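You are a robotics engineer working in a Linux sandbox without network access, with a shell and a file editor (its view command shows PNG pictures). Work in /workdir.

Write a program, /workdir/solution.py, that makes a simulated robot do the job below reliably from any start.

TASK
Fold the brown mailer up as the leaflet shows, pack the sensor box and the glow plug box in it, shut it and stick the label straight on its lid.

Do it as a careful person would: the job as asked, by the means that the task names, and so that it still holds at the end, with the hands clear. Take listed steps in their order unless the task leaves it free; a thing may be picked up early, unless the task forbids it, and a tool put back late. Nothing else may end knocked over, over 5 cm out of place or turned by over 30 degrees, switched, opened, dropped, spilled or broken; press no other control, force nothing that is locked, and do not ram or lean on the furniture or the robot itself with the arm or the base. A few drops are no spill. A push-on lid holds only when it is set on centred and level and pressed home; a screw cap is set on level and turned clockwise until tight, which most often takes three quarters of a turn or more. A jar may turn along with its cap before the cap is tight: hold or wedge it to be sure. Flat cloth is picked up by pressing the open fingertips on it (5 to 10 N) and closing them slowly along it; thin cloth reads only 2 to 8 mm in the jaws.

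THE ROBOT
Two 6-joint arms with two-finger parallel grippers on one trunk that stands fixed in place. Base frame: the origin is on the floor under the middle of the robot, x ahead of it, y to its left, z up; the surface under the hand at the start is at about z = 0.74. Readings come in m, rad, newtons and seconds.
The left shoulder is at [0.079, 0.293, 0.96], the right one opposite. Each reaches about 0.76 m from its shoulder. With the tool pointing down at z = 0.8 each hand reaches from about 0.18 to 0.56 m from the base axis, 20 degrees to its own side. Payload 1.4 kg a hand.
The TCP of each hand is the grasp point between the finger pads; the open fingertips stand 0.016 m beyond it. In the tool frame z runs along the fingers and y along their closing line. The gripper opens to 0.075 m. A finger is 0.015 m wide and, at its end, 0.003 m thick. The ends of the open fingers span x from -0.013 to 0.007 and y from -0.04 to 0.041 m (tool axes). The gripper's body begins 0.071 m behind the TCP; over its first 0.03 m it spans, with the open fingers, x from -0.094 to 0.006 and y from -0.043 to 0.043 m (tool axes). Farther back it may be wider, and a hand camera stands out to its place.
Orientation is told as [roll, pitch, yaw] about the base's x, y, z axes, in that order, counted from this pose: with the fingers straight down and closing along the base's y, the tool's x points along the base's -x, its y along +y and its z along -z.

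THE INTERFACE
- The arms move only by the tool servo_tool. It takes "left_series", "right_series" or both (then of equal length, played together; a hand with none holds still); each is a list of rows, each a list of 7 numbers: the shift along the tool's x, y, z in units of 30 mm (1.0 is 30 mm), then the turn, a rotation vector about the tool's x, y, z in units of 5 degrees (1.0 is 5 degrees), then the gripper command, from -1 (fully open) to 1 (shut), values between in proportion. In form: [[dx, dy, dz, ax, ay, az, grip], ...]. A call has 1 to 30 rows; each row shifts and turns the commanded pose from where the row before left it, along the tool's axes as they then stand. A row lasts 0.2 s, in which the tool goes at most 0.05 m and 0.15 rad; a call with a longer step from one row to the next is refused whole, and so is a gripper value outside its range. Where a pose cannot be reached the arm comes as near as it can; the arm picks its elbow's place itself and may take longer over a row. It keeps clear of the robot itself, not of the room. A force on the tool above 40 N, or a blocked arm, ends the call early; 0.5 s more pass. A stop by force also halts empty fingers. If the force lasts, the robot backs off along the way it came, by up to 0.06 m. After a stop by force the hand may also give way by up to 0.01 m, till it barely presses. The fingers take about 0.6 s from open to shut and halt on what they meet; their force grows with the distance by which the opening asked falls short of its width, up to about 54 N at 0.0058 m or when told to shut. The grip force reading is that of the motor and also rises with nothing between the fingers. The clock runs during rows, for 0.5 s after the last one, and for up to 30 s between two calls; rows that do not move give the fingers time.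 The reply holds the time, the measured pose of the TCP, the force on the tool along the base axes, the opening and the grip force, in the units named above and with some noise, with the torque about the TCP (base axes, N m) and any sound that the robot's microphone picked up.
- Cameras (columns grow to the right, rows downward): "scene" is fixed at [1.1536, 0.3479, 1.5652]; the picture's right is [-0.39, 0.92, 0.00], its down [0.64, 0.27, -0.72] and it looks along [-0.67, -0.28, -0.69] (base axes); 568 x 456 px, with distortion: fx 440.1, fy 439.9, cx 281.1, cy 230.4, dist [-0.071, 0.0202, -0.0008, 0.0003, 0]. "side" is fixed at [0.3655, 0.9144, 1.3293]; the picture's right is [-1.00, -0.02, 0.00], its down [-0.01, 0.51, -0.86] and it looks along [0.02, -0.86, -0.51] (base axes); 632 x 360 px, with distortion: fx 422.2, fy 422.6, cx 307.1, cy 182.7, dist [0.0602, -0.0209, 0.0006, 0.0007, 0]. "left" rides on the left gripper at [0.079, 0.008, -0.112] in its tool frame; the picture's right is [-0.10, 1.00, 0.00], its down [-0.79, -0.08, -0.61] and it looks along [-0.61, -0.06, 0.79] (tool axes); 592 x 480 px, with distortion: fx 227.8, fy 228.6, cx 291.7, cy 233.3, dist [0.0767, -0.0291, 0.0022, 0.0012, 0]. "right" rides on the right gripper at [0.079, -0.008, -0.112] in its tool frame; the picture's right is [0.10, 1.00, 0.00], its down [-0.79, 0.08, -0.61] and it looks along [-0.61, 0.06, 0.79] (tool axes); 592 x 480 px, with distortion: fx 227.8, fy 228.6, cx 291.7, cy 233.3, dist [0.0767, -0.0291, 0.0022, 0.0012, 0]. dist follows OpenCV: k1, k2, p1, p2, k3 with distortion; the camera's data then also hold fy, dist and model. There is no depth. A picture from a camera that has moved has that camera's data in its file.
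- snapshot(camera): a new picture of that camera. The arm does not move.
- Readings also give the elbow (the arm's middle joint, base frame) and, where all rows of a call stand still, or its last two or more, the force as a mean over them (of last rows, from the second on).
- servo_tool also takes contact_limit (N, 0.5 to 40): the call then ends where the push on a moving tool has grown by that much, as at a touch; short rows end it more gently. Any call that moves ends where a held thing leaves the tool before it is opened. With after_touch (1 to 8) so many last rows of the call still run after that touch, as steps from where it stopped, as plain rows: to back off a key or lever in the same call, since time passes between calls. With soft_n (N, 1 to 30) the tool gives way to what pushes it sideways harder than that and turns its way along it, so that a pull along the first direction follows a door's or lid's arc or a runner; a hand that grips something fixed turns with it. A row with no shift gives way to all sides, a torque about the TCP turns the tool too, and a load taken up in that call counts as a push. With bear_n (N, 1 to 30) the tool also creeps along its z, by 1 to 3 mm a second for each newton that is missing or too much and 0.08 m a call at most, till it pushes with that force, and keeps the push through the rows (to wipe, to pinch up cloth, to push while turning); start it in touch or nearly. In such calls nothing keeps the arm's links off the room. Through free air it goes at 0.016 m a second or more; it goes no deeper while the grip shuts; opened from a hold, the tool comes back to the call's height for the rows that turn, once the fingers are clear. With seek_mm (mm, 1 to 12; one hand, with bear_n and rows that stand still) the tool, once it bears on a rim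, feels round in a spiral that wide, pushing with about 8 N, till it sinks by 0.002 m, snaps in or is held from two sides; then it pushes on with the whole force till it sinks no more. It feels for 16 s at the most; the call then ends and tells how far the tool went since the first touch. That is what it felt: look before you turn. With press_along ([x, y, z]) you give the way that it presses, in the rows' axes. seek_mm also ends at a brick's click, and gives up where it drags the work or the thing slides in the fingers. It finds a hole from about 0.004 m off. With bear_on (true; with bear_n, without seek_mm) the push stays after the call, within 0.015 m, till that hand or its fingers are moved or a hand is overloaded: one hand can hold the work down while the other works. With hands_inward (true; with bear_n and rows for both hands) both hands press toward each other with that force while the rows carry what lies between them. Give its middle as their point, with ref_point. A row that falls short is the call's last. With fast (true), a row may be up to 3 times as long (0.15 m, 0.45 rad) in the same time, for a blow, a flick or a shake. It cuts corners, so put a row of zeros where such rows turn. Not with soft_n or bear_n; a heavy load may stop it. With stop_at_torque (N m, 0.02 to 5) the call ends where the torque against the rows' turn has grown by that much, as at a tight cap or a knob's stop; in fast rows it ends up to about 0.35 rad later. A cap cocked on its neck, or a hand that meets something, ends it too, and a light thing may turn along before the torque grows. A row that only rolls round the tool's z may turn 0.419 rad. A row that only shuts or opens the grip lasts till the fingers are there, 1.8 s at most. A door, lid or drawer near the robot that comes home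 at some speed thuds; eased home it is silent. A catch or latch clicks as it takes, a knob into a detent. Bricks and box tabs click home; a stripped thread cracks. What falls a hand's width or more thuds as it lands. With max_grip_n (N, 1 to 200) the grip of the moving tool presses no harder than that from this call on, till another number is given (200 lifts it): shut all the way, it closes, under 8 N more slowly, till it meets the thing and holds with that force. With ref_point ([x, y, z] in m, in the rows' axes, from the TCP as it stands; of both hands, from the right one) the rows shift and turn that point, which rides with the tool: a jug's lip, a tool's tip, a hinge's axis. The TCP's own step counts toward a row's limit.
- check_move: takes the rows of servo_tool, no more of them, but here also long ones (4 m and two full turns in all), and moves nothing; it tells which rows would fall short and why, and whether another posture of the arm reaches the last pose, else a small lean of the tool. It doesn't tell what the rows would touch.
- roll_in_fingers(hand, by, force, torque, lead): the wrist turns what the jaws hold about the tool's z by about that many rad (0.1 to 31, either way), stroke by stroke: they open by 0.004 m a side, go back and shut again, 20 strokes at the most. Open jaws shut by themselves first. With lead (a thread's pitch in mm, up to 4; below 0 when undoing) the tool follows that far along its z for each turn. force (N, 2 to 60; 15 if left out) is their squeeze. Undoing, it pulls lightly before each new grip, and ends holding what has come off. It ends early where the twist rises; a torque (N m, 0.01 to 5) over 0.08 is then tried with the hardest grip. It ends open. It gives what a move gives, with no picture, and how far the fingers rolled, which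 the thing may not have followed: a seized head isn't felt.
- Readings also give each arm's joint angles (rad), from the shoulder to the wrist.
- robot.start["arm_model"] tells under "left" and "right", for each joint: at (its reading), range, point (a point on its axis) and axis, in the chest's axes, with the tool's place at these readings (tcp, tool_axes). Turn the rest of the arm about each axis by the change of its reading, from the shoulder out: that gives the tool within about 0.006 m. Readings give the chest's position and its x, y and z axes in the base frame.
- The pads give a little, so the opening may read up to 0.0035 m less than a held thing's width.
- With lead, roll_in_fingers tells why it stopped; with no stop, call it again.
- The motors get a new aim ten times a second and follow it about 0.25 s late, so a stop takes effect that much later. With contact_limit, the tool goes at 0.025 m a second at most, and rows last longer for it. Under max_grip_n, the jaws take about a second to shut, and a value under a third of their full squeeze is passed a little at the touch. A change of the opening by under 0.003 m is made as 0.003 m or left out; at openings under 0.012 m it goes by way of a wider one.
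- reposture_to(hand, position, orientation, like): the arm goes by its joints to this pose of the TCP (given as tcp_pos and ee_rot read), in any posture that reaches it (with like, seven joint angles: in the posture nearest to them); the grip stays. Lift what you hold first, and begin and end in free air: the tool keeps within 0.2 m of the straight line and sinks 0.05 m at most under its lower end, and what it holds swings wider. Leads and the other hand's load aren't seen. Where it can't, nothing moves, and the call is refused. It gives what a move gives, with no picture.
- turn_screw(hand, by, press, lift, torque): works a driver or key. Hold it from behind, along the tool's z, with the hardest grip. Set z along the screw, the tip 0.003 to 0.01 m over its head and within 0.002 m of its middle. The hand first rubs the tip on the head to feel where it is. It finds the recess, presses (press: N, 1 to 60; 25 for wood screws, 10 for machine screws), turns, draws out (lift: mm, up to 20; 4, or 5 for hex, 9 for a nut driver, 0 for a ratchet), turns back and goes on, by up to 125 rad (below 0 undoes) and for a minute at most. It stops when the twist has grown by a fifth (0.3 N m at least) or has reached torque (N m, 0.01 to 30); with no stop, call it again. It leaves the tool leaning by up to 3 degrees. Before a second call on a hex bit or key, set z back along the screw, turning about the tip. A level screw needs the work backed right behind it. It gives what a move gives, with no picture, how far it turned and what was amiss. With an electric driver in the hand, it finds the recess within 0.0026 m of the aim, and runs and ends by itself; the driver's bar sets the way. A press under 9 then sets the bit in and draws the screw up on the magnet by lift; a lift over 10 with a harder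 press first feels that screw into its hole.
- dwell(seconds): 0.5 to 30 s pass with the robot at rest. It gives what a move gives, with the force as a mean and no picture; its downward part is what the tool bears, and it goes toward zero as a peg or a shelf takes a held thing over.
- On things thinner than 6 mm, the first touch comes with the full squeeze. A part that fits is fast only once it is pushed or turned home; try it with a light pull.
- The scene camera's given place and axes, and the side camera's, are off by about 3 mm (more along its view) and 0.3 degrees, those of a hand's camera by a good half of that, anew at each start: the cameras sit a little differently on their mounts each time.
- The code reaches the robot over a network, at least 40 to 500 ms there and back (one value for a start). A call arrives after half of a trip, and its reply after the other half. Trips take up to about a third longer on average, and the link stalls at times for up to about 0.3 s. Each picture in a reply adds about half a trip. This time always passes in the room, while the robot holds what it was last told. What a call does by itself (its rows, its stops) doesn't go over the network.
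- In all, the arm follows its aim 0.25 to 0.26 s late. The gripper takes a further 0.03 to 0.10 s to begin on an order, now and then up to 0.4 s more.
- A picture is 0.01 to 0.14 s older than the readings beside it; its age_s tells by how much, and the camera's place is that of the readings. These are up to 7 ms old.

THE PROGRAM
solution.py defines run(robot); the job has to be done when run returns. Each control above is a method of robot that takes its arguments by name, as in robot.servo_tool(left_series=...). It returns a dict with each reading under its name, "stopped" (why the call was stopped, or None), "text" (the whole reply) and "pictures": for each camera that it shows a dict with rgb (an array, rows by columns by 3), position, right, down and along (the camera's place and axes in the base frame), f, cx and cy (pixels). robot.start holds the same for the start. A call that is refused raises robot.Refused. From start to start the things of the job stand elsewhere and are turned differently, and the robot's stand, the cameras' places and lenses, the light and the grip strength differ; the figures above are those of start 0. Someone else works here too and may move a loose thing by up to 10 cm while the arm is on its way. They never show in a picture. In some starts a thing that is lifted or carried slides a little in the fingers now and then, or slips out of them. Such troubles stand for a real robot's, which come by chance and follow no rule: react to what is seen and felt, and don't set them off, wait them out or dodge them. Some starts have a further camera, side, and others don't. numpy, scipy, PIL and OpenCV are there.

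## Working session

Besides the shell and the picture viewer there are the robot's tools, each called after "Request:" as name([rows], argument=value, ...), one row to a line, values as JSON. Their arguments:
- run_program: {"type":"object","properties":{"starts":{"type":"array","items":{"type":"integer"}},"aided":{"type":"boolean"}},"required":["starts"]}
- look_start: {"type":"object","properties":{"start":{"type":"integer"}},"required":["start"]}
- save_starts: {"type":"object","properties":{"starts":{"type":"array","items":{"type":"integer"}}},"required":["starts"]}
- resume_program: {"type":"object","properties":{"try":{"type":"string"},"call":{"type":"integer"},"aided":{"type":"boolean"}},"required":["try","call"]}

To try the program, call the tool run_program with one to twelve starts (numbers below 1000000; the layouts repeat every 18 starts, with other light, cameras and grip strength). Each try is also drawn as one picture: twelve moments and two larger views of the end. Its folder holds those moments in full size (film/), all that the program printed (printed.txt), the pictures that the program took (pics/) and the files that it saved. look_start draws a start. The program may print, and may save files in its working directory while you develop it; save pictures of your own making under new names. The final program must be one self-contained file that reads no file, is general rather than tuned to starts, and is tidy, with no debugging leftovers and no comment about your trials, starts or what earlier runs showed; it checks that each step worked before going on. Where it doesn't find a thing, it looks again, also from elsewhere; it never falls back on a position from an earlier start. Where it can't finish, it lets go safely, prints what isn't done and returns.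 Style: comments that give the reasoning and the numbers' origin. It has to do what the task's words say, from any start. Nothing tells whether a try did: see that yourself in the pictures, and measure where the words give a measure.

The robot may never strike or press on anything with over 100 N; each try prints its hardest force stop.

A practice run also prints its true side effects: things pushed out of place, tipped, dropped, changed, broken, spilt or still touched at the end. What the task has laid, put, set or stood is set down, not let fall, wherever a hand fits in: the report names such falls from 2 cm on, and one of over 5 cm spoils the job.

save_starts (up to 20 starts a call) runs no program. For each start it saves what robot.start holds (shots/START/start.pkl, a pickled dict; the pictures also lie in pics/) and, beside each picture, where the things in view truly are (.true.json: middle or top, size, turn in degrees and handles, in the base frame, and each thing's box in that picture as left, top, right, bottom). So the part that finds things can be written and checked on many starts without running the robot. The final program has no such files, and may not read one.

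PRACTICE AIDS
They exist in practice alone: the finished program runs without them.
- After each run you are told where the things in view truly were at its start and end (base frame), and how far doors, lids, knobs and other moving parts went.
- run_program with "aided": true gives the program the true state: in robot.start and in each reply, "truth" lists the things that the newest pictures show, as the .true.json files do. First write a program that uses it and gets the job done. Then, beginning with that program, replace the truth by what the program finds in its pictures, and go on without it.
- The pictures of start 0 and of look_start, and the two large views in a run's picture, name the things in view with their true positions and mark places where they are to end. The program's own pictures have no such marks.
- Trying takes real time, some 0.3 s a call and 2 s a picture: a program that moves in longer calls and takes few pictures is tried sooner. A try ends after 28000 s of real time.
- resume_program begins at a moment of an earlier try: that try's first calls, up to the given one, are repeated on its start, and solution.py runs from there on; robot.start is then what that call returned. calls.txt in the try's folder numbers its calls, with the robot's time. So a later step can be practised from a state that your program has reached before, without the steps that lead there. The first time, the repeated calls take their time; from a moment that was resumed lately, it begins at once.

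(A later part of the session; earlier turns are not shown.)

```bash
cd /workdir && wc src/*.py dev/*.py && cat src/10_base.py && cat src/60_aims.py
```

```text
    89    332   2267 src/10_base.py
   101    746   5525 src/20_kin.py
    61    451   2935 src/25_shape.py
   106    626   4806 src/30_mailer.py
   308   1933  15336 src/40_vision.py
   268   1766  14450 src/50_rig.py
   183   1386   8558 src/60_aims.py
    77    429   3770 src/70_watch.py
   381   2384  20998 src/75_handle.py
   320   1723  17014 src/80_job.py
    57    170   3138 dev/base0.py
   192   1039  16138 dev/bench.py
    26    107   1675 dev/build.py
    21     88   1293 dev/drags.py
    14     51    693 dev/drift.py
    13     52    671 dev/dry.py
    23     67   1247 dev/e1.py
    27     81   1762 dev/e2.py
    17     53   1220 dev/e3.py
    32     81   1323 dev/e4.py
    26     84   1541 dev/e5.py
    19     63   1291 dev/e6.py
     7     23    372 dev/e7.py
     9     32    416 dev/e8.py
     9     28    423 dev/e9.py
    56    146   3486 dev/fit0.py
    56    299   3925 dev/flow.py
    12     65    944 dev/gaze.py
   133    611   8951 dev/harness.py
    36     90   1665 dev/kin.py
    25     98   1524 dev/lib.py
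    10     46    628 dev/mont.py
    38    152   1756 dev/off.py
    57    317   4431 dev/reach.py
    12     75   1005 dev/rel.py
    60    232   4350 dev/search.py
    15     85   1088 dev/show.py
    16     95   1176 dev/strokes.py
     7     33    398 dev/sub.py
    15     37    803 dev/vis0.py
    11     40    377 dev/x10.py
     8     37    371 dev/x11.py
     3      5     75 dev/x12.py
    26     87   1699 dev/x13.py
    18    130   1293 dev/x8.py
    16     43   1038 dev/x9.py
     4     19    313 dev/x9a.py
     4     13    288 dev/x9b.py
  3024  16550 170446 total
from contextlib import suppress
from functools import partial

import cv2
import numpy as np
from scipy.ndimage import map_coordinates
from scipy.spatial.transform import Rotation

HANDS = ("left", "right")
OTHER = {"left": "right", "right": "left"}
TABLE = 0.740                      # height of the table top, from the robot's description
X, Y, Z = np.eye(3)
DOWN = np.diag([-1.0, 1.0, -1.0])  # tool axes at roll = pitch = yaw = 0
rad, deg, inverse = np.radians, np.degrees, np.linalg.inv


class Failed(Exception):
    """A step could not be done; the text says which."""


class Blocked(Failed):
    """No free way was found for an arm."""


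class Moved(Failed):
    """A thing is no longer where the hand set out for."""


# ------------------------------------------------------------------ geometry

def unit(v):
    v = np.asarray(v, float)
    return v / np.maximum(np.linalg.norm(v, axis=-1, keepdims=True), 1e-12)


def turn(w):
    """Rotation matrix of a rotation vector."""
    return cv2.Rodrigues(np.asarray(w, float))[0]


def turn_of(R):
    """Rotation vector of a rotation matrix."""
    return Rotation.from_matrix(R).as_rotvec()


def pose(p=(0, 0, 0), R=None):
    T = np.eye(4)
    T[:3, 3] = p
    if R is not None:
        T[:3, :3] = R
    return T


def about(point, w):
    """The rigid motion that turns by the rotation vector w about a point."""
    R = turn(w)
    return pose(point - R @ point, R)


def apply(T, P):
    """Points moved by a pose, or rows of points by a stack of poses."""
    return np.asarray(P, float) @ np.swapaxes(T[..., :3, :3], -1, -2) + (T[:3, 3] if T.ndim == 2 else T[:, None, :3, 3])


def shifted(T, d):
    return pose(T[:3, 3] + d, T[:3, :3])


def between(A, B, t):
    """The pose a share t of the way from A to B."""
    R = A[:3, :3] @ turn(t * turn_of(A[:3, :3].T @ B[:3, :3]))
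    return pose(A[:3, 3] + t * (B[:3, 3] - A[:3, 3]), R)


def gap(A, B):
    """Distance and angle between two poses."""
    return np.linalg.norm(A[:3, 3] - B[:3, 3]), np.linalg.norm(turn_of(A[:3, :3].T @ B[:3, :3]))


def heading(a):
    return np.array([np.cos(a), np.sin(a), 0.0])


def wrap(a, period=2 * np.pi):
    return (a + period / 2) % period - period / 2


def mm(*v):
    return np.array(v, float) / 1000


# ------------------------------------------------------------------ hand poses
# All paths are written in mm for the mailer's right side and mirrored for its left.


def at(side, point, camera, lean=0, toward=0, width=0.0):
    """An aim in the mailer's frame; camera and toward are headings in degrees from its x."""
    flip = np.array([SIDE[side], 1, 1])
    return Aim(tool(flip * point / 1000, flip * heading(rad(camera)), lean, flip * heading(rad(toward))), width / 1000)


def on_panel(name, point, **angles):
    """Where a point of the flat blank (mm) lies in the mailer's frame, with creases at these angles."""
    point = np.array(point, float)
    while name != "floor":
        parent, hinge, axis, _ = PANELS[name]
        point = apply(about(hinge * 1000, axis * rad(angles.get(name.split()[-1], 0))), point)
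        name = parent
    return point


def backed(aim, distance):
    """The aim drawn back along the fingers."""
    return aim.moved(-distance * aim.at[:3, 2])


# Where a flat flap is taken by its edge: middle of its crease, way out, length, camera's heading, lean toward it.
EDGES = {"front": ((40, -WALL_Y), -Y, FRONT_END - WALL_Y, 0, 0),
         "tuck": ((35, TUCK_Y), Y, TUCK_END - TUCK_Y, 0, 0),
         "inner": ((INNER_X, -3), X, END_X - INNER_X, -90, 26)}


def stroke_aim(side, flap, tilt, width=75.0, newtons=0.0):
    """Open jaws astride a flat flap, tilted about the fingertip that presses behind its crease."""
    crease, out, length, camera, lean = EDGES[flap]
    pivot = np.r_[crease, CARD * 1000] - out * 0.65 * (75 - length)
    flip = np.array([SIDE[side], 1, 1])
    upright = at(side, pivot + out * width / 2 + 7 * np.sin(rad(lean)) * Z, camera, lean, camera).at
    tilted = about(flip * pivot / 1000, rad(tilt) * np.cross(flip * out, Z)) @ upright
    force = -newtons * (Z + flip * out * (0.08 + tilt / 220))
    return Aim(tilted, width / 1000, force, np.cross(flip * pivot / 1000 - tilted[:3, 3], force))


def front_aim(angle, r):
    return at("right", on_panel("front", (30, -WALL_Y - r, -2.5), front=angle), 185, np.interp(angle, [20, 120, 165], [48, 66, 60]), -82)


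def back_aim(angle, lid, x, y, camera=-44, lean=49, toward=48):
    return at("left", on_panel("tuck", (x, y, -3), back=angle, lid=lid, tuck=8 * (y > TUCK_Y)), camera, lean, toward)


# The finger's way under the tuck and down the rising lid and back wall, as arguments of back_aim.
BACK_START = (0, 0, 80, 290)
BACK = [(0, 0, 65, 274), (4, 3, 64, 272), (10, 8, 66, 262), (18, 12, 68, 212), (30, 14, 68, 210), (45, 17, 68, 203),
        (55, 16, 66, 180, -55, 52, 56), (70, 12, 64, 152, -70, 52, 65), (90, 3, 60, 126, -75, 46, 68),
        (115, 0, 50, 112, -70, 38, 70), (140, 0, 45, 108, -60, 32, 70), (158, 0, 45, 105, -60, 30, 70)]
# Where the other hand pins the floor meanwhile, leaning out of the rising wall's way.
BACK_PIN = at("left", (0, -32, 2.8), -15, 49, -110, 6)
FRONT_PIN = at("right", (0, 22, 2.8), 180, 8, -175, 10)


def front_grasp(side, wall, x=-44, lean=32, width=None):
    """Jaws across the front wall, 22 mm below its rim, the wrist leaning away from the given side."""
    aim = at(side, (x, -WALL_Y, 46), 180, lean, 180)
    return Aim(about(mm(0, -WALL_Y, 1.4), X * rad(90 - wall)) @ aim.at, width and width / 1000)


def ear_aim(side, wall, angle, lean, off=4, height=16):
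    way = {"front": [(-125, 50, -35), (-105, 50, -15), (-100, 50, -15), (-95, 56, -25), (-85, 57, -12)],
           "back": [(-50, 55, 35), (-80, 55, 0), (-90, 55, -10), (-120, 50, -30), (-135, 52, -45)]}[wall]
    point = on_panel(f"right {wall} ear", (130, (WALL_Y + height) * (1 if wall == "back" else -1), -off), ear=angle, **{wall: lean})
    return at(side, point, *(np.interp(angle, [-35, 0, 45, 90, 140], column) for column in np.transpose(way)))


def roll_aim(side, x, z, lean, width, back=20, y=-10):
    """Jaws across a side wall, with the inner fingertip at x, z."""
    aim = at(side, (x, y, z), -90, np.hypot(lean, back), deg(np.arctan2(-back, lean)), width)
    across = aim.at[:3, 1]
    return aim.moved(across * np.sign(across[0]) * SIDE[side] * width / 2000)


# The way of the inner fingertip over a side wall: x, z, lean outward, opening, lean to the front, y.
ROLL_UP = [(245, 5, 50, 0, 10, -15), (210, 5, 50, 0, 10, -20), (182, 22, 50, 0, 12, -20), (160, 55, 46, 0, 18, -15),
           (130, 82, 42, 10, 25, -10), (100, 91, 40, 36, 30, -5), (78, 91, 36, 46, 33, 0)]
ROLL_AGAIN = [(120, 97, 50, 74, 25, -5), (70, 100, 46, 72, 30, 0), (50, 94, 42, 62, 34, 0)]
ROLL_DOWN = [(62, 76, 27, 44, 34, 0), (60, 58, 16, 42, 33, 2), (64, 45, 6, 36, 32, 4), (73, 38, 0, 25, 32, 5)]


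def side_grasp(side, z, width=None, lean=32):
    """Jaws across a side wall, the wrist leaning to the front to keep clear of the lid."""
    aim = at(side, (90, 5 - (z - 30) * np.tan(rad(32)) + 0.3 * (lean - 32), z), -90, lean, -90)
    return Aim(aim.at, width and width / 1000)


def clamp_aim(hand, wall):
    return front_grasp(OTHER[hand], 89) if wall == "front" else side_grasp(hand, 42)


def ridge_aim(side):
    return at(side, (88, 0, 70), 0, 8, 0, 36)


def box_grasp(flip=1, lean=0, width=None):
    """Jaws across a box's width, in a frame under its middle."""
    return Aim(tool(0.007 * Z, flip * X, lean), width)


# Where the boxes are let go: y, and a tilt that keeps the wrist off the standing lid.
BERTHS = {"glow plug box": (2, 8), "sensor box": (24, 17)}


def berth_aim(name, lean=0):
    y, tilt = BERTHS[name]
    return box_grasp(-1, lean).within(pose(mm(-9, y, 2.8) + BOXES[name][1] / 2 * np.sin(rad(tilt)) * Z, turn(X * rad(tilt))))


def spread_aim(share):
    """The jaws opening from beside the back wall, the hind finger nearly staying where it is."""
    return at("right", (-9, 33 - 13 * share, 12), 180, 12, -90, 46 * share)


def lid_frame(lid, tuck):
    """Takes the mailer's frame along with a tuck that was upright."""
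    return about(mm(0, WALL_Y, 1.4 + LID_Y - WALL_Y), X * rad(lid)) @ about(mm(0, WALL_Y, 1.4 + TUCK_Y - WALL_Y), X * rad(tuck))


def tuck_grasp(side, lid, tuck, width=None):
    """Jaws across the tuck, 22 mm from its crease, the wrist leaning out to the side."""
    return Aim(lid_frame(lid, tuck) @ at(side, (42, WALL_Y, 195), 0, 50, 0).at, width and width / 1000)


def wing_aim(side, lid, x, ahead, width):
    """Jaws across the lid's plane, the front fingertip at x and so many mm ahead of that plane."""
    aim = at(side, (x, WALL_Y - ahead, 127), -13, 70, -13, width)
    across = aim.at[:3, 1] * np.sign(aim.at[1, 1])
    return Aim(lid_frame(lid, 0) @ shifted(aim.at, across * width / 2000), aim.width)


WING = [(125, 16, 56), (114, 33, 58), (99, 43, 60), (80, 43, 58), (60, 38, 50), (46, 32, 42)]


def rim_aim(side):
    """Shut fingertips on a side wall's top, the hand leaning out of the lid's way."""
    return at(side, (91, -5, 71), -120, 35, -15, 3)


def tuck_aim(lid, tuck, r=46, width=74, off=3):
    """Jaws astride the tuck's crease: the front fingertip r mm along the tuck, the hind finger behind the lid."""
    axes = turn(X * rad(max(0, lid - 12))) @ at("right", Z, 0, np.interp(lid, [10, 60], [42, 10])).at[:3, :3]
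    tip = on_panel("tuck", (15, TUCK_Y + r, -off), back=90, lid=lid, tuck=tuck)
    return Aim(pose((tip + axes[:, 1] * np.sign(axes[1, 1]) * width / 2) / 1000, axes), width / 1000)


# The tuck passes inside the front wall only when bent by 107 degrees, with the lid at about 56.
TUCK_IN = [(18, 108, 44, 50), (36, 117, 41, 44), (56, 116, 34, 37), (69, 112, 26, 29)]


def lid_press(y, z, lean, width, newtons):
    """The hind fingertip on the lid while the front one lets the tuck go."""
    aim = at("right", (15, y, z), 0, lean, -78, width)
    return aim.moved(-aim.at[:3, 1] * np.sign(aim.at[1, 1]) * width / 2000).pushing(-newtons * Z)


LID_DOWN = [lid_press(-27, 100, 20, 40, 6), lid_press(-32, 72, 12, 44, 11)]


def label_aim(y, z, pitch, swing, flip, width=None):
    """Jaws over and under the label's near end, in its frame; swing turns the hand in the label's plane."""
    level = np.array([flip * X, -flip * Z, Y]).T
    return Aim(pose(mm(0, y, z), turn(-X * rad(pitch)) @ turn(Z * rad(swing)) @ level), width and width / 1000)


LABEL_SEAT = pose(mm(20, 0, 69))   # the label's frame on the shut lid, as on the leaflet's last picture
LAY = [(-6, 72), (-6, 53), (-18, 34), (-23, 17)]


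def label_press(hand, y):
    """Both fingertips on the laid label, side by side across it."""
    return at(hand, (20 * SIDE[hand], y, 68), -90, 10, -90, 30)


LABEL_PIN = at("left", (-20, 22, 68), 0, 25, 20)
```

```bash
cd /workdir && cat tmp/b6.py && cat tmp/all.sh && cat dev/x10.py && cat dev/harness.py && cat dev/build.py
```

```text
import sys; sys.path.insert(0,'/workdir/dev')
from reach import *
import lib
V={'a':[(0,0,65,274),(4,3,62,272),(10,8,60,262),(18,12,58,212),(30,14,58,200),(38,14,58,165,-55,52,56),(42,8,56,130,-65,54,62),(46,0,54,108,-70,54,65),(70,0,52,107,-70,52,65),(90,0,50,107,-75,46,68)],
'b':[(0,0,65,274),(4,3,62,272),(10,8,60,262),(18,12,58,212),(26,12,58,170),(30,8,56,130,-50,54,52),(34,0,54,107,-55,54,56),(70,0,52,107,-70,52,65),(90,0,50,107,-75,46,68)]}[sys.argv[1]]
lib.BACK[:]=V+[(115,0,48,107,-70,38,70)]+lib.BACK[-2:]
for ang,P in [(dict(tuck=10),dict(mf=0.55,mt=0.45,kt=1)),(dict(tuck=17),dict(mf=0.9,mt=0.35,kt=1)),(dict(tuck=10,lid=29),dict(mf=0.55,mt=0.45))]:
    b,g=start((0.475,0.08,-20),{'front':14,**ang},**P); g.show=('peak','mid'); print(ang,P); dr=g.drive
    def drive(h,aims,**k):
        if len(aims)>8: dr(h,aims[:len(V)-2],limit=10,tries=0); g.trace('mid'); aims=aims[len(V)-2:]
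        return dr(h,aims,**k)
    g.drive=drive
    with trial(b,4): g.raise_back(); print('rest',b.text())
cd /workdir; (python3 dev/flow.py 0 1 2 3 4 5 6 7 8 > tmp/o1.txt 2>&1 & python3 dev/flow.py 9 10 11 12 13 14 15 16 17 > tmp/o2.txt 2>&1; wait); cat tmp/o1.txt tmp/o2.txt | cut -c1-500
def experiment(g):
    if not RESUME: calibrate(g)
    g.look(); stages=g.stages()
    while RESUME and all(s.done() for s in stages[0]): del stages[0]
    if STAGES: del stages[STAGES:]
    try: g.work(stages)
    except Failed as e: return shout('FAILED',e)
    if not STAGES:
        for h in HANDS: g.park(h)
        g.look()
    shout('finished',SPY.n,SPY.last['time_s'])

# ================= DEV HARNESS =================
import pickle, base64, traceback, zlib
np.set_printoptions(precision=1,suppress=True,linewidth=200)
class Spy:
    def __init__(s,robot):
        s.r=robot; s.start=robot.start; s.n=0; s.log=[]; s.truth={}; s.last=robot.start; s.rig=None; s.tag=''
        s.note(robot.start)
    def note(s,r):
        for t in r.get('truth') or []: s.truth[t['name']]=t
    def __getattr__(s,name):
        f=getattr(s.r,name)
        if name=='Refused': return f
        def call(**kw):
            s.n+=1
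            r=f(**kw)
            e=dict(n=s.n,name=name,kw=kw,tag=s.tag,r={k:v for k,v in r.items() if k not in('pictures','text','truth')})
            if name=='snapshot':
                c=kw['camera']; p=dict(r['pictures'][c]); p['rgb']=cv2.imencode('.png',np.asarray(p['rgb']))[1].tobytes(); e['pic']=p; e['truth']=r.get('truth'); s.note(r)
                e['q']={h:np.array(s.last[h+'_joint angles'])[JOINTS] for h in HANDS}; e['w']={h:s.last[h+'_gripper_width'] for h in HANDS}
            elif 'time_s' in r:
                s.last=r
                x=[f'{k}: {v}' for k,v in r.items() if k not in s.start and 'allow' not in k and 'mean force' not in k and 'stops so far' not in k and not k.startswith('stopped in') and k not in('truth','pictures','text')]
                if r['stopped'] or x: print(f'   [{s.n}] !!',r['stopped'] or '',*x)
                if STRICT and (r['stopped'] and 'force' in r['stopped'] or any('out of reach' in k for k in r)): s.log.append(e); raise RuntimeError('short')
            if s.rig is not None:
                e['x']=s.rig.tracker.x.copy(); e['qd']={h:s.rig.arms[h].q.copy() for h in HANDS}; e['lead']={h:s.rig.arms[h].lead.copy() for h in HANDS}; e['push']={h:s.rig.arms[h].push.copy() for h in HANDS}
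                if name=='snapshot': e['cov']=s.rig.tracker.cov.astype('f8').copy()
            s.log.append(e)
            return r
        return call
SPY=None; CKPT={}; STRICT=False
import builtins
OUT=open('full.txt','w')
def print(*a): builtins.print(*a,file=OUT,flush=True)
def shout(*a): print(*a); builtins.print(*a)
def say(*a): print(f'[{SPY.n} t={SPY.last["time_s"]:.0f}]',*a)
def dump_state(g):
    d={k:v for k,v in g.__dict__.items() if k not in('robot','chains','arms','tracker','reading','fixed_cameras','film','show') and not callable(v)}
    return dict(n=SPY.n,x=g.tracker.x.copy(),cov=g.tracker.cov.copy(),arms={h:{k:(v.copy() if hasattr(v,'copy') else v) for k,v in a.__dict__.items() if k!='chain'} for h,a in g.arms.items()},
                model=SPY.model,chest=SPY.chest,cams=g.fixed_cameras,extra=pickle.loads(pickle.dumps(d)),reading={k:v for k,v in SPY.last.items() if k not in('pictures','truth')},truth=dict(SPY.truth))
def ckpt(g,name,quiet=False):
    CKPT[name]=dump_state(g)
    if not quiet: print(f'== ckpt {name} call {SPY.n} t={SPY.last["time_s"]:.0f}')
TRUE={n:'brown mailer '+{'front':'front wall','back':'back wall','tuck':'tuck flap'}.get(n,n).replace('outer','outer wall').replace('inner','inner wall').replace('top','wall top').replace('wing','lid wing') for n in CREASES}
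def short(n): return ''.join(w[0] for w in n.split()).upper() if ' ' in n else n
def true_state():
    m=SPY.truth['brown mailer']; return np.r_[m['centre'][:2],rad(m['yaw']),[rad(SPY.truth.get(TRUE[n],{}).get('now',0)) for n in CREASES]]
LAST=np.zeros(3+len(CREASES))
def text(x,diff=False):
    keep=np.abs(x-LAST)>0.012 if diff else np.abs(x)>0.035
    t=(f'({x[0]*1000:.0f},{x[1]*1000:.0f},{deg(x[2]):.0f}) ' if not diff or np.abs((x-LAST)[:3]*[1,1,0.1]).max()>0.0015 else '')
    if diff:
        LAST[3:][keep[3:]]=x[3:][keep[3:]]
        if t: LAST[:3]=x[:3]
    return t+' '.join(f'{short(n)}={deg(a):.0f}' for n,a,k in zip(CREASES,x[3:],keep[3:]) if k)
def true_text():
    m=SPY.truth.get('brown mailer')
    return text(true_state(),True)+(f" TILT {m['tilt']} z {m['centre'][2]}" if m['tilt'] else '') if m else ''
def peek(g,*cams,tag=''):
    old=SPY.tag; SPY.tag=tag or old
    for c in cams or ('scene',): SPY.snapshot(camera=c)
    SPY.tag=old; say(tag,'|',true_text())
def where(g,h,tag=''):
    M=inverse(g.tracker.frame); a=apply(M,g.tip(h)[:3,3])*1000; b=apply(M,g.goal(h)[:3,3])*1000
    say(tag,h,'at',a,'off',a-b,'F',M[:3,:3]@g.force(h),'w %.1f'%(g.width(h)*1000))
def run(robot):
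    global SPY
    SPY=Spy(robot)
    st=min(pickle.loads(zlib.decompress(base64.b64decode(RESUME))),key=lambda s:abs(s['reading']['time_s']-robot.start['time_s'])+100*np.abs(np.subtract(s['reading']['left_tcp_pos'],robot.start['left_tcp_pos'])).sum()) if RESUME else None
    if st:
        SPY.start=dict(st['reading']); SPY.start.update(arm_model=st['model'],pictures={c:None for c in st['cams']}); SPY.start['chest position']=st['chest']; SPY.n=st['n']; SPY.last=SPY.start; SPY.truth=st['truth']
    SPY.model=SPY.start['arm_model']; SPY.chest=SPY.start['chest position']
    g=make(SPY); SPY.rig=g
    if st:
        g.tracker.x=st['x']; g.tracker.cov=st['cov']; g.__dict__.update(st['extra'])
        for h in HANDS: g.arms[h].__dict__.update(st['arms'][h])
    try: experiment(g)
    except Exception: shout(traceback.format_exc(limit=-3))
    ckpt(g,'end')
    pickle.dump(dict(log=SPY.log,ckpt=CKPT,model=SPY.model,chest=SPY.chest,start=None if st else robot.start),open('log.pkl','wb'))
class Aided(Job):
    film=('scene',)
    def glance(s,h): s.look(h,quiet=True)
    def find_box(s,n): s.look('left',*s.fixed_cameras[:1],quiet=True)
    def find_label(s): del s.things['feeder']; s.look('right',quiet=True)
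    def look(s,*cams,quiet=False):
        old=SPY.tag; SPY.tag='glance' if quiet else 'look'; views=[s.view(c) for c in cams or s.fixed_cameras+list(HANDS)]; SPY.tag=old
        x=true_state(); tr=s.tracker; F=inverse(frame_at(x[:3])); note=''
        for n in BOXES if not len(s.arms['left'].load) else ():
            t=SPY.truth[n]; h=np.array(t['size'])/2; T=frame_at([*t['centre'][:2],rad(t['yaw'])]); s.things[n]=block(T,h*[-1,-1,0],h*[1,1,2])
            if np.linalg.norm(t['centre'][:2]-x[:2])<0.08:
                del s.things[n]; p=place_of(F@T)
                if n not in s.packed or np.abs(p-s.packed[n])[:2].max()>0.003: note+=f" {n[:4]}({p[0]*1000:.0f},{p[1]*1000:.0f},{wrap(deg(p[2]),180):.0f}) tilt {t['tilt']}"
                s.packed[n]=p
        t=SPY.truth['label']; T=pose(t['centre'],turn(Z*rad(t['yaw']))); s.things.setdefault('feeder',block(T,mm(-62,-42,-75),mm(62,105,12)))
        if np.linalg.norm(t['centre'][:2]-x[:2])<0.06 and not quiet: s.labelled=True; note+=f" label {(F@T)[:3,3]*1000} {deg(place_of(F@T)[2]):.0f} {t['foot_top_z']}"
        t=SPY.truth.get('mailer leaflet')
        if t: s.things['easel']=block(frame_at([*t['centre'][:2],rad(t['yaw']+90)])@pose([-0.0965,0,0],turn(Y*rad(27))),[0,-.21,0],[.01,.21,.3])
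        if np.linalg.norm(x[:2]-tr.x[:2])>0.003 or abs(wrap(x[2]-tr.x[2]))>rad(1.2): tr.expect_place(x[:3],0.001,rad(0.5))
        else: tr.loosen(0.001,rad(0.3))
        for n,a in zip(CREASES,x[3:]): tr.expect(n,deg(a),0.5)
        f=tr.update(views,(6,4,3,3))
        if not quiet: say('look %.2f'%f,true_text(),note)
    show=None
    def trace(s,label,az=None,el=None):
        if label.startswith(('==','to ')): return print(' ',label)
        if s.show is not None and not label.startswith(s.show): return
        M=s.tracker.frame[:3,:3].T; t=''
        for h in HANDS:
            if 0.01<np.abs(s.arms[h].push[:3]).max() and abs(s.arms[h].push[2]+HOLD_N)>0.01: t+=f" {h[0]} off{-M@s.behind(h)*1000} F{M@s.arms[h].push[:3]} "
        t+=' w%.1f/%.1f'%(s.width('left')*1000,s.width('right')*1000)
        if az is not None:
            old=SPY.tag; SPY.tag=label
            for c in s.film: SPY.snapshot(camera=c)
            SPY.tag=old; t+=' | '+true_text()
        say(label,t.replace('[ ','[').replace('  ',' '))
    def attempt(s,step,later): ckpt(s,str(SPY.n),True); super().attempt(step,later)
def make(robot): return (Aided if AIDED else Job)(robot)
AIDED=True
def calibrate(g):
    tr=g.tracker; S=g.robot.start['pictures']
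    v=g.view('scene',S['scene']); pl,sc=find_blank([v],tr); tr.expect_place(pl,0.01,0.05); tr.update([v])
    for h in HANDS: tr.update([g.view(h,S[h])],(30,20,12,8,5,3,3))
    fits=[]
    for h in HANDS:
        s=-SIDE[h]; g.park(OTHER[h])
        for d,a,lean,tw in [((0,0.04,0.15),180,0,0),((0.02,0.04,0.11),130,35,130),((0.0,0.07,0.12),80,20,160),((0.04,0.08,0.11),160,45,75),((-0.03,0.04,0.11),220,35,120),((0.0,0.12,0.10),170,25,-110)]:
            for t in np.linspace(0,1,8):
                c=np.r_[tr.x[:2]*(1-t)+t*np.array([0.36,s*0.12]),TABLE]; T=tool(c+np.array(d)*[1,s,1],heading(s*rad(a)),lean,heading(s*rad(tw))); q=g.chains[h].angles(T)
                if g.chains[h].margin(q)>0.2 and clearance(arm_balls(g.chains[h],q,0),[BEAM])>0.03: break
            g.reach(h,Aim(T,0)); fits.append(tr.update([g.view(h)]))
    g.park(h); say('cal',np.array(fits)*100,text(tr['mailer']),'true',true_text())
import sys,glob,pickle,base64,zlib,re,os
# build.py exp.py [run call]...   |  build.py final
src=''.join(open(f).read() for f in sorted(glob.glob('/workdir/src/*.py')))
def state(run,ck):
    D=pickle.load(open(f'/workdir/runs/{run}/log.pkl','rb'))
    if ck in D['ckpt']: return D['ckpt'][ck]
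    G={}; exec(src,G); np=G['np']; n=int(ck); st=max((s for s in D['ckpt'].values() if s['n']<=n),key=lambda s:s['n'])
    for e in D['log']:
        if not st['n']<e['n']<=n: continue
        if e['name']=='snapshot': st['cov']=e['cov']; st['truth'].update({t['name']:t for t in e['truth'] or []})
        elif 'time_s' in e['r']: st['reading']=e['r']
        st['x']=e['x']
        for h,a in st['arms'].items():
            if h+'_series' in e['kw']: a['width']=(1-e['kw'][h+'_series'][-1][6])/2*0.075
            arm=G['Arm'](G['Chain'](D['model'][h],np.array(D['chest'])),e['qd'][h]); arm.push=e['push'][h]
            a.update(q=e['qd'][h],lead=e['lead'][h],push=e['push'][h],aim=arm.chain.tip(arm.wound(arm.knot)+e['lead'][h]))
    st['n']=n; return st
if sys.argv[1]!='final':
    open('/workdir/solution.py','w').write('def run(robot): print("BUILD FAILED")\n')
    sts=[state(*p) for p in zip(sys.argv[2::2],sys.argv[3::2])]; print('resume',[s['n'] for s in sts])
    res=base64.b64encode(zlib.compress(pickle.dumps(sts))).decode() if sts else ''
    src+=open('/workdir/dev/harness.py').read()+open(sys.argv[1]).read()+f'\nSTAGES={os.environ.get("STAGES",0)}\nRESUME={res!r}\n'
else:
    src=re.sub(r' *self\.trace\(.*\n','',src).replace('    def trace(self, *a, **k):\n        pass\n\n','')
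compile(src,'solution.py','exec')
open('/workdir/solution.py','w').write(src)
```

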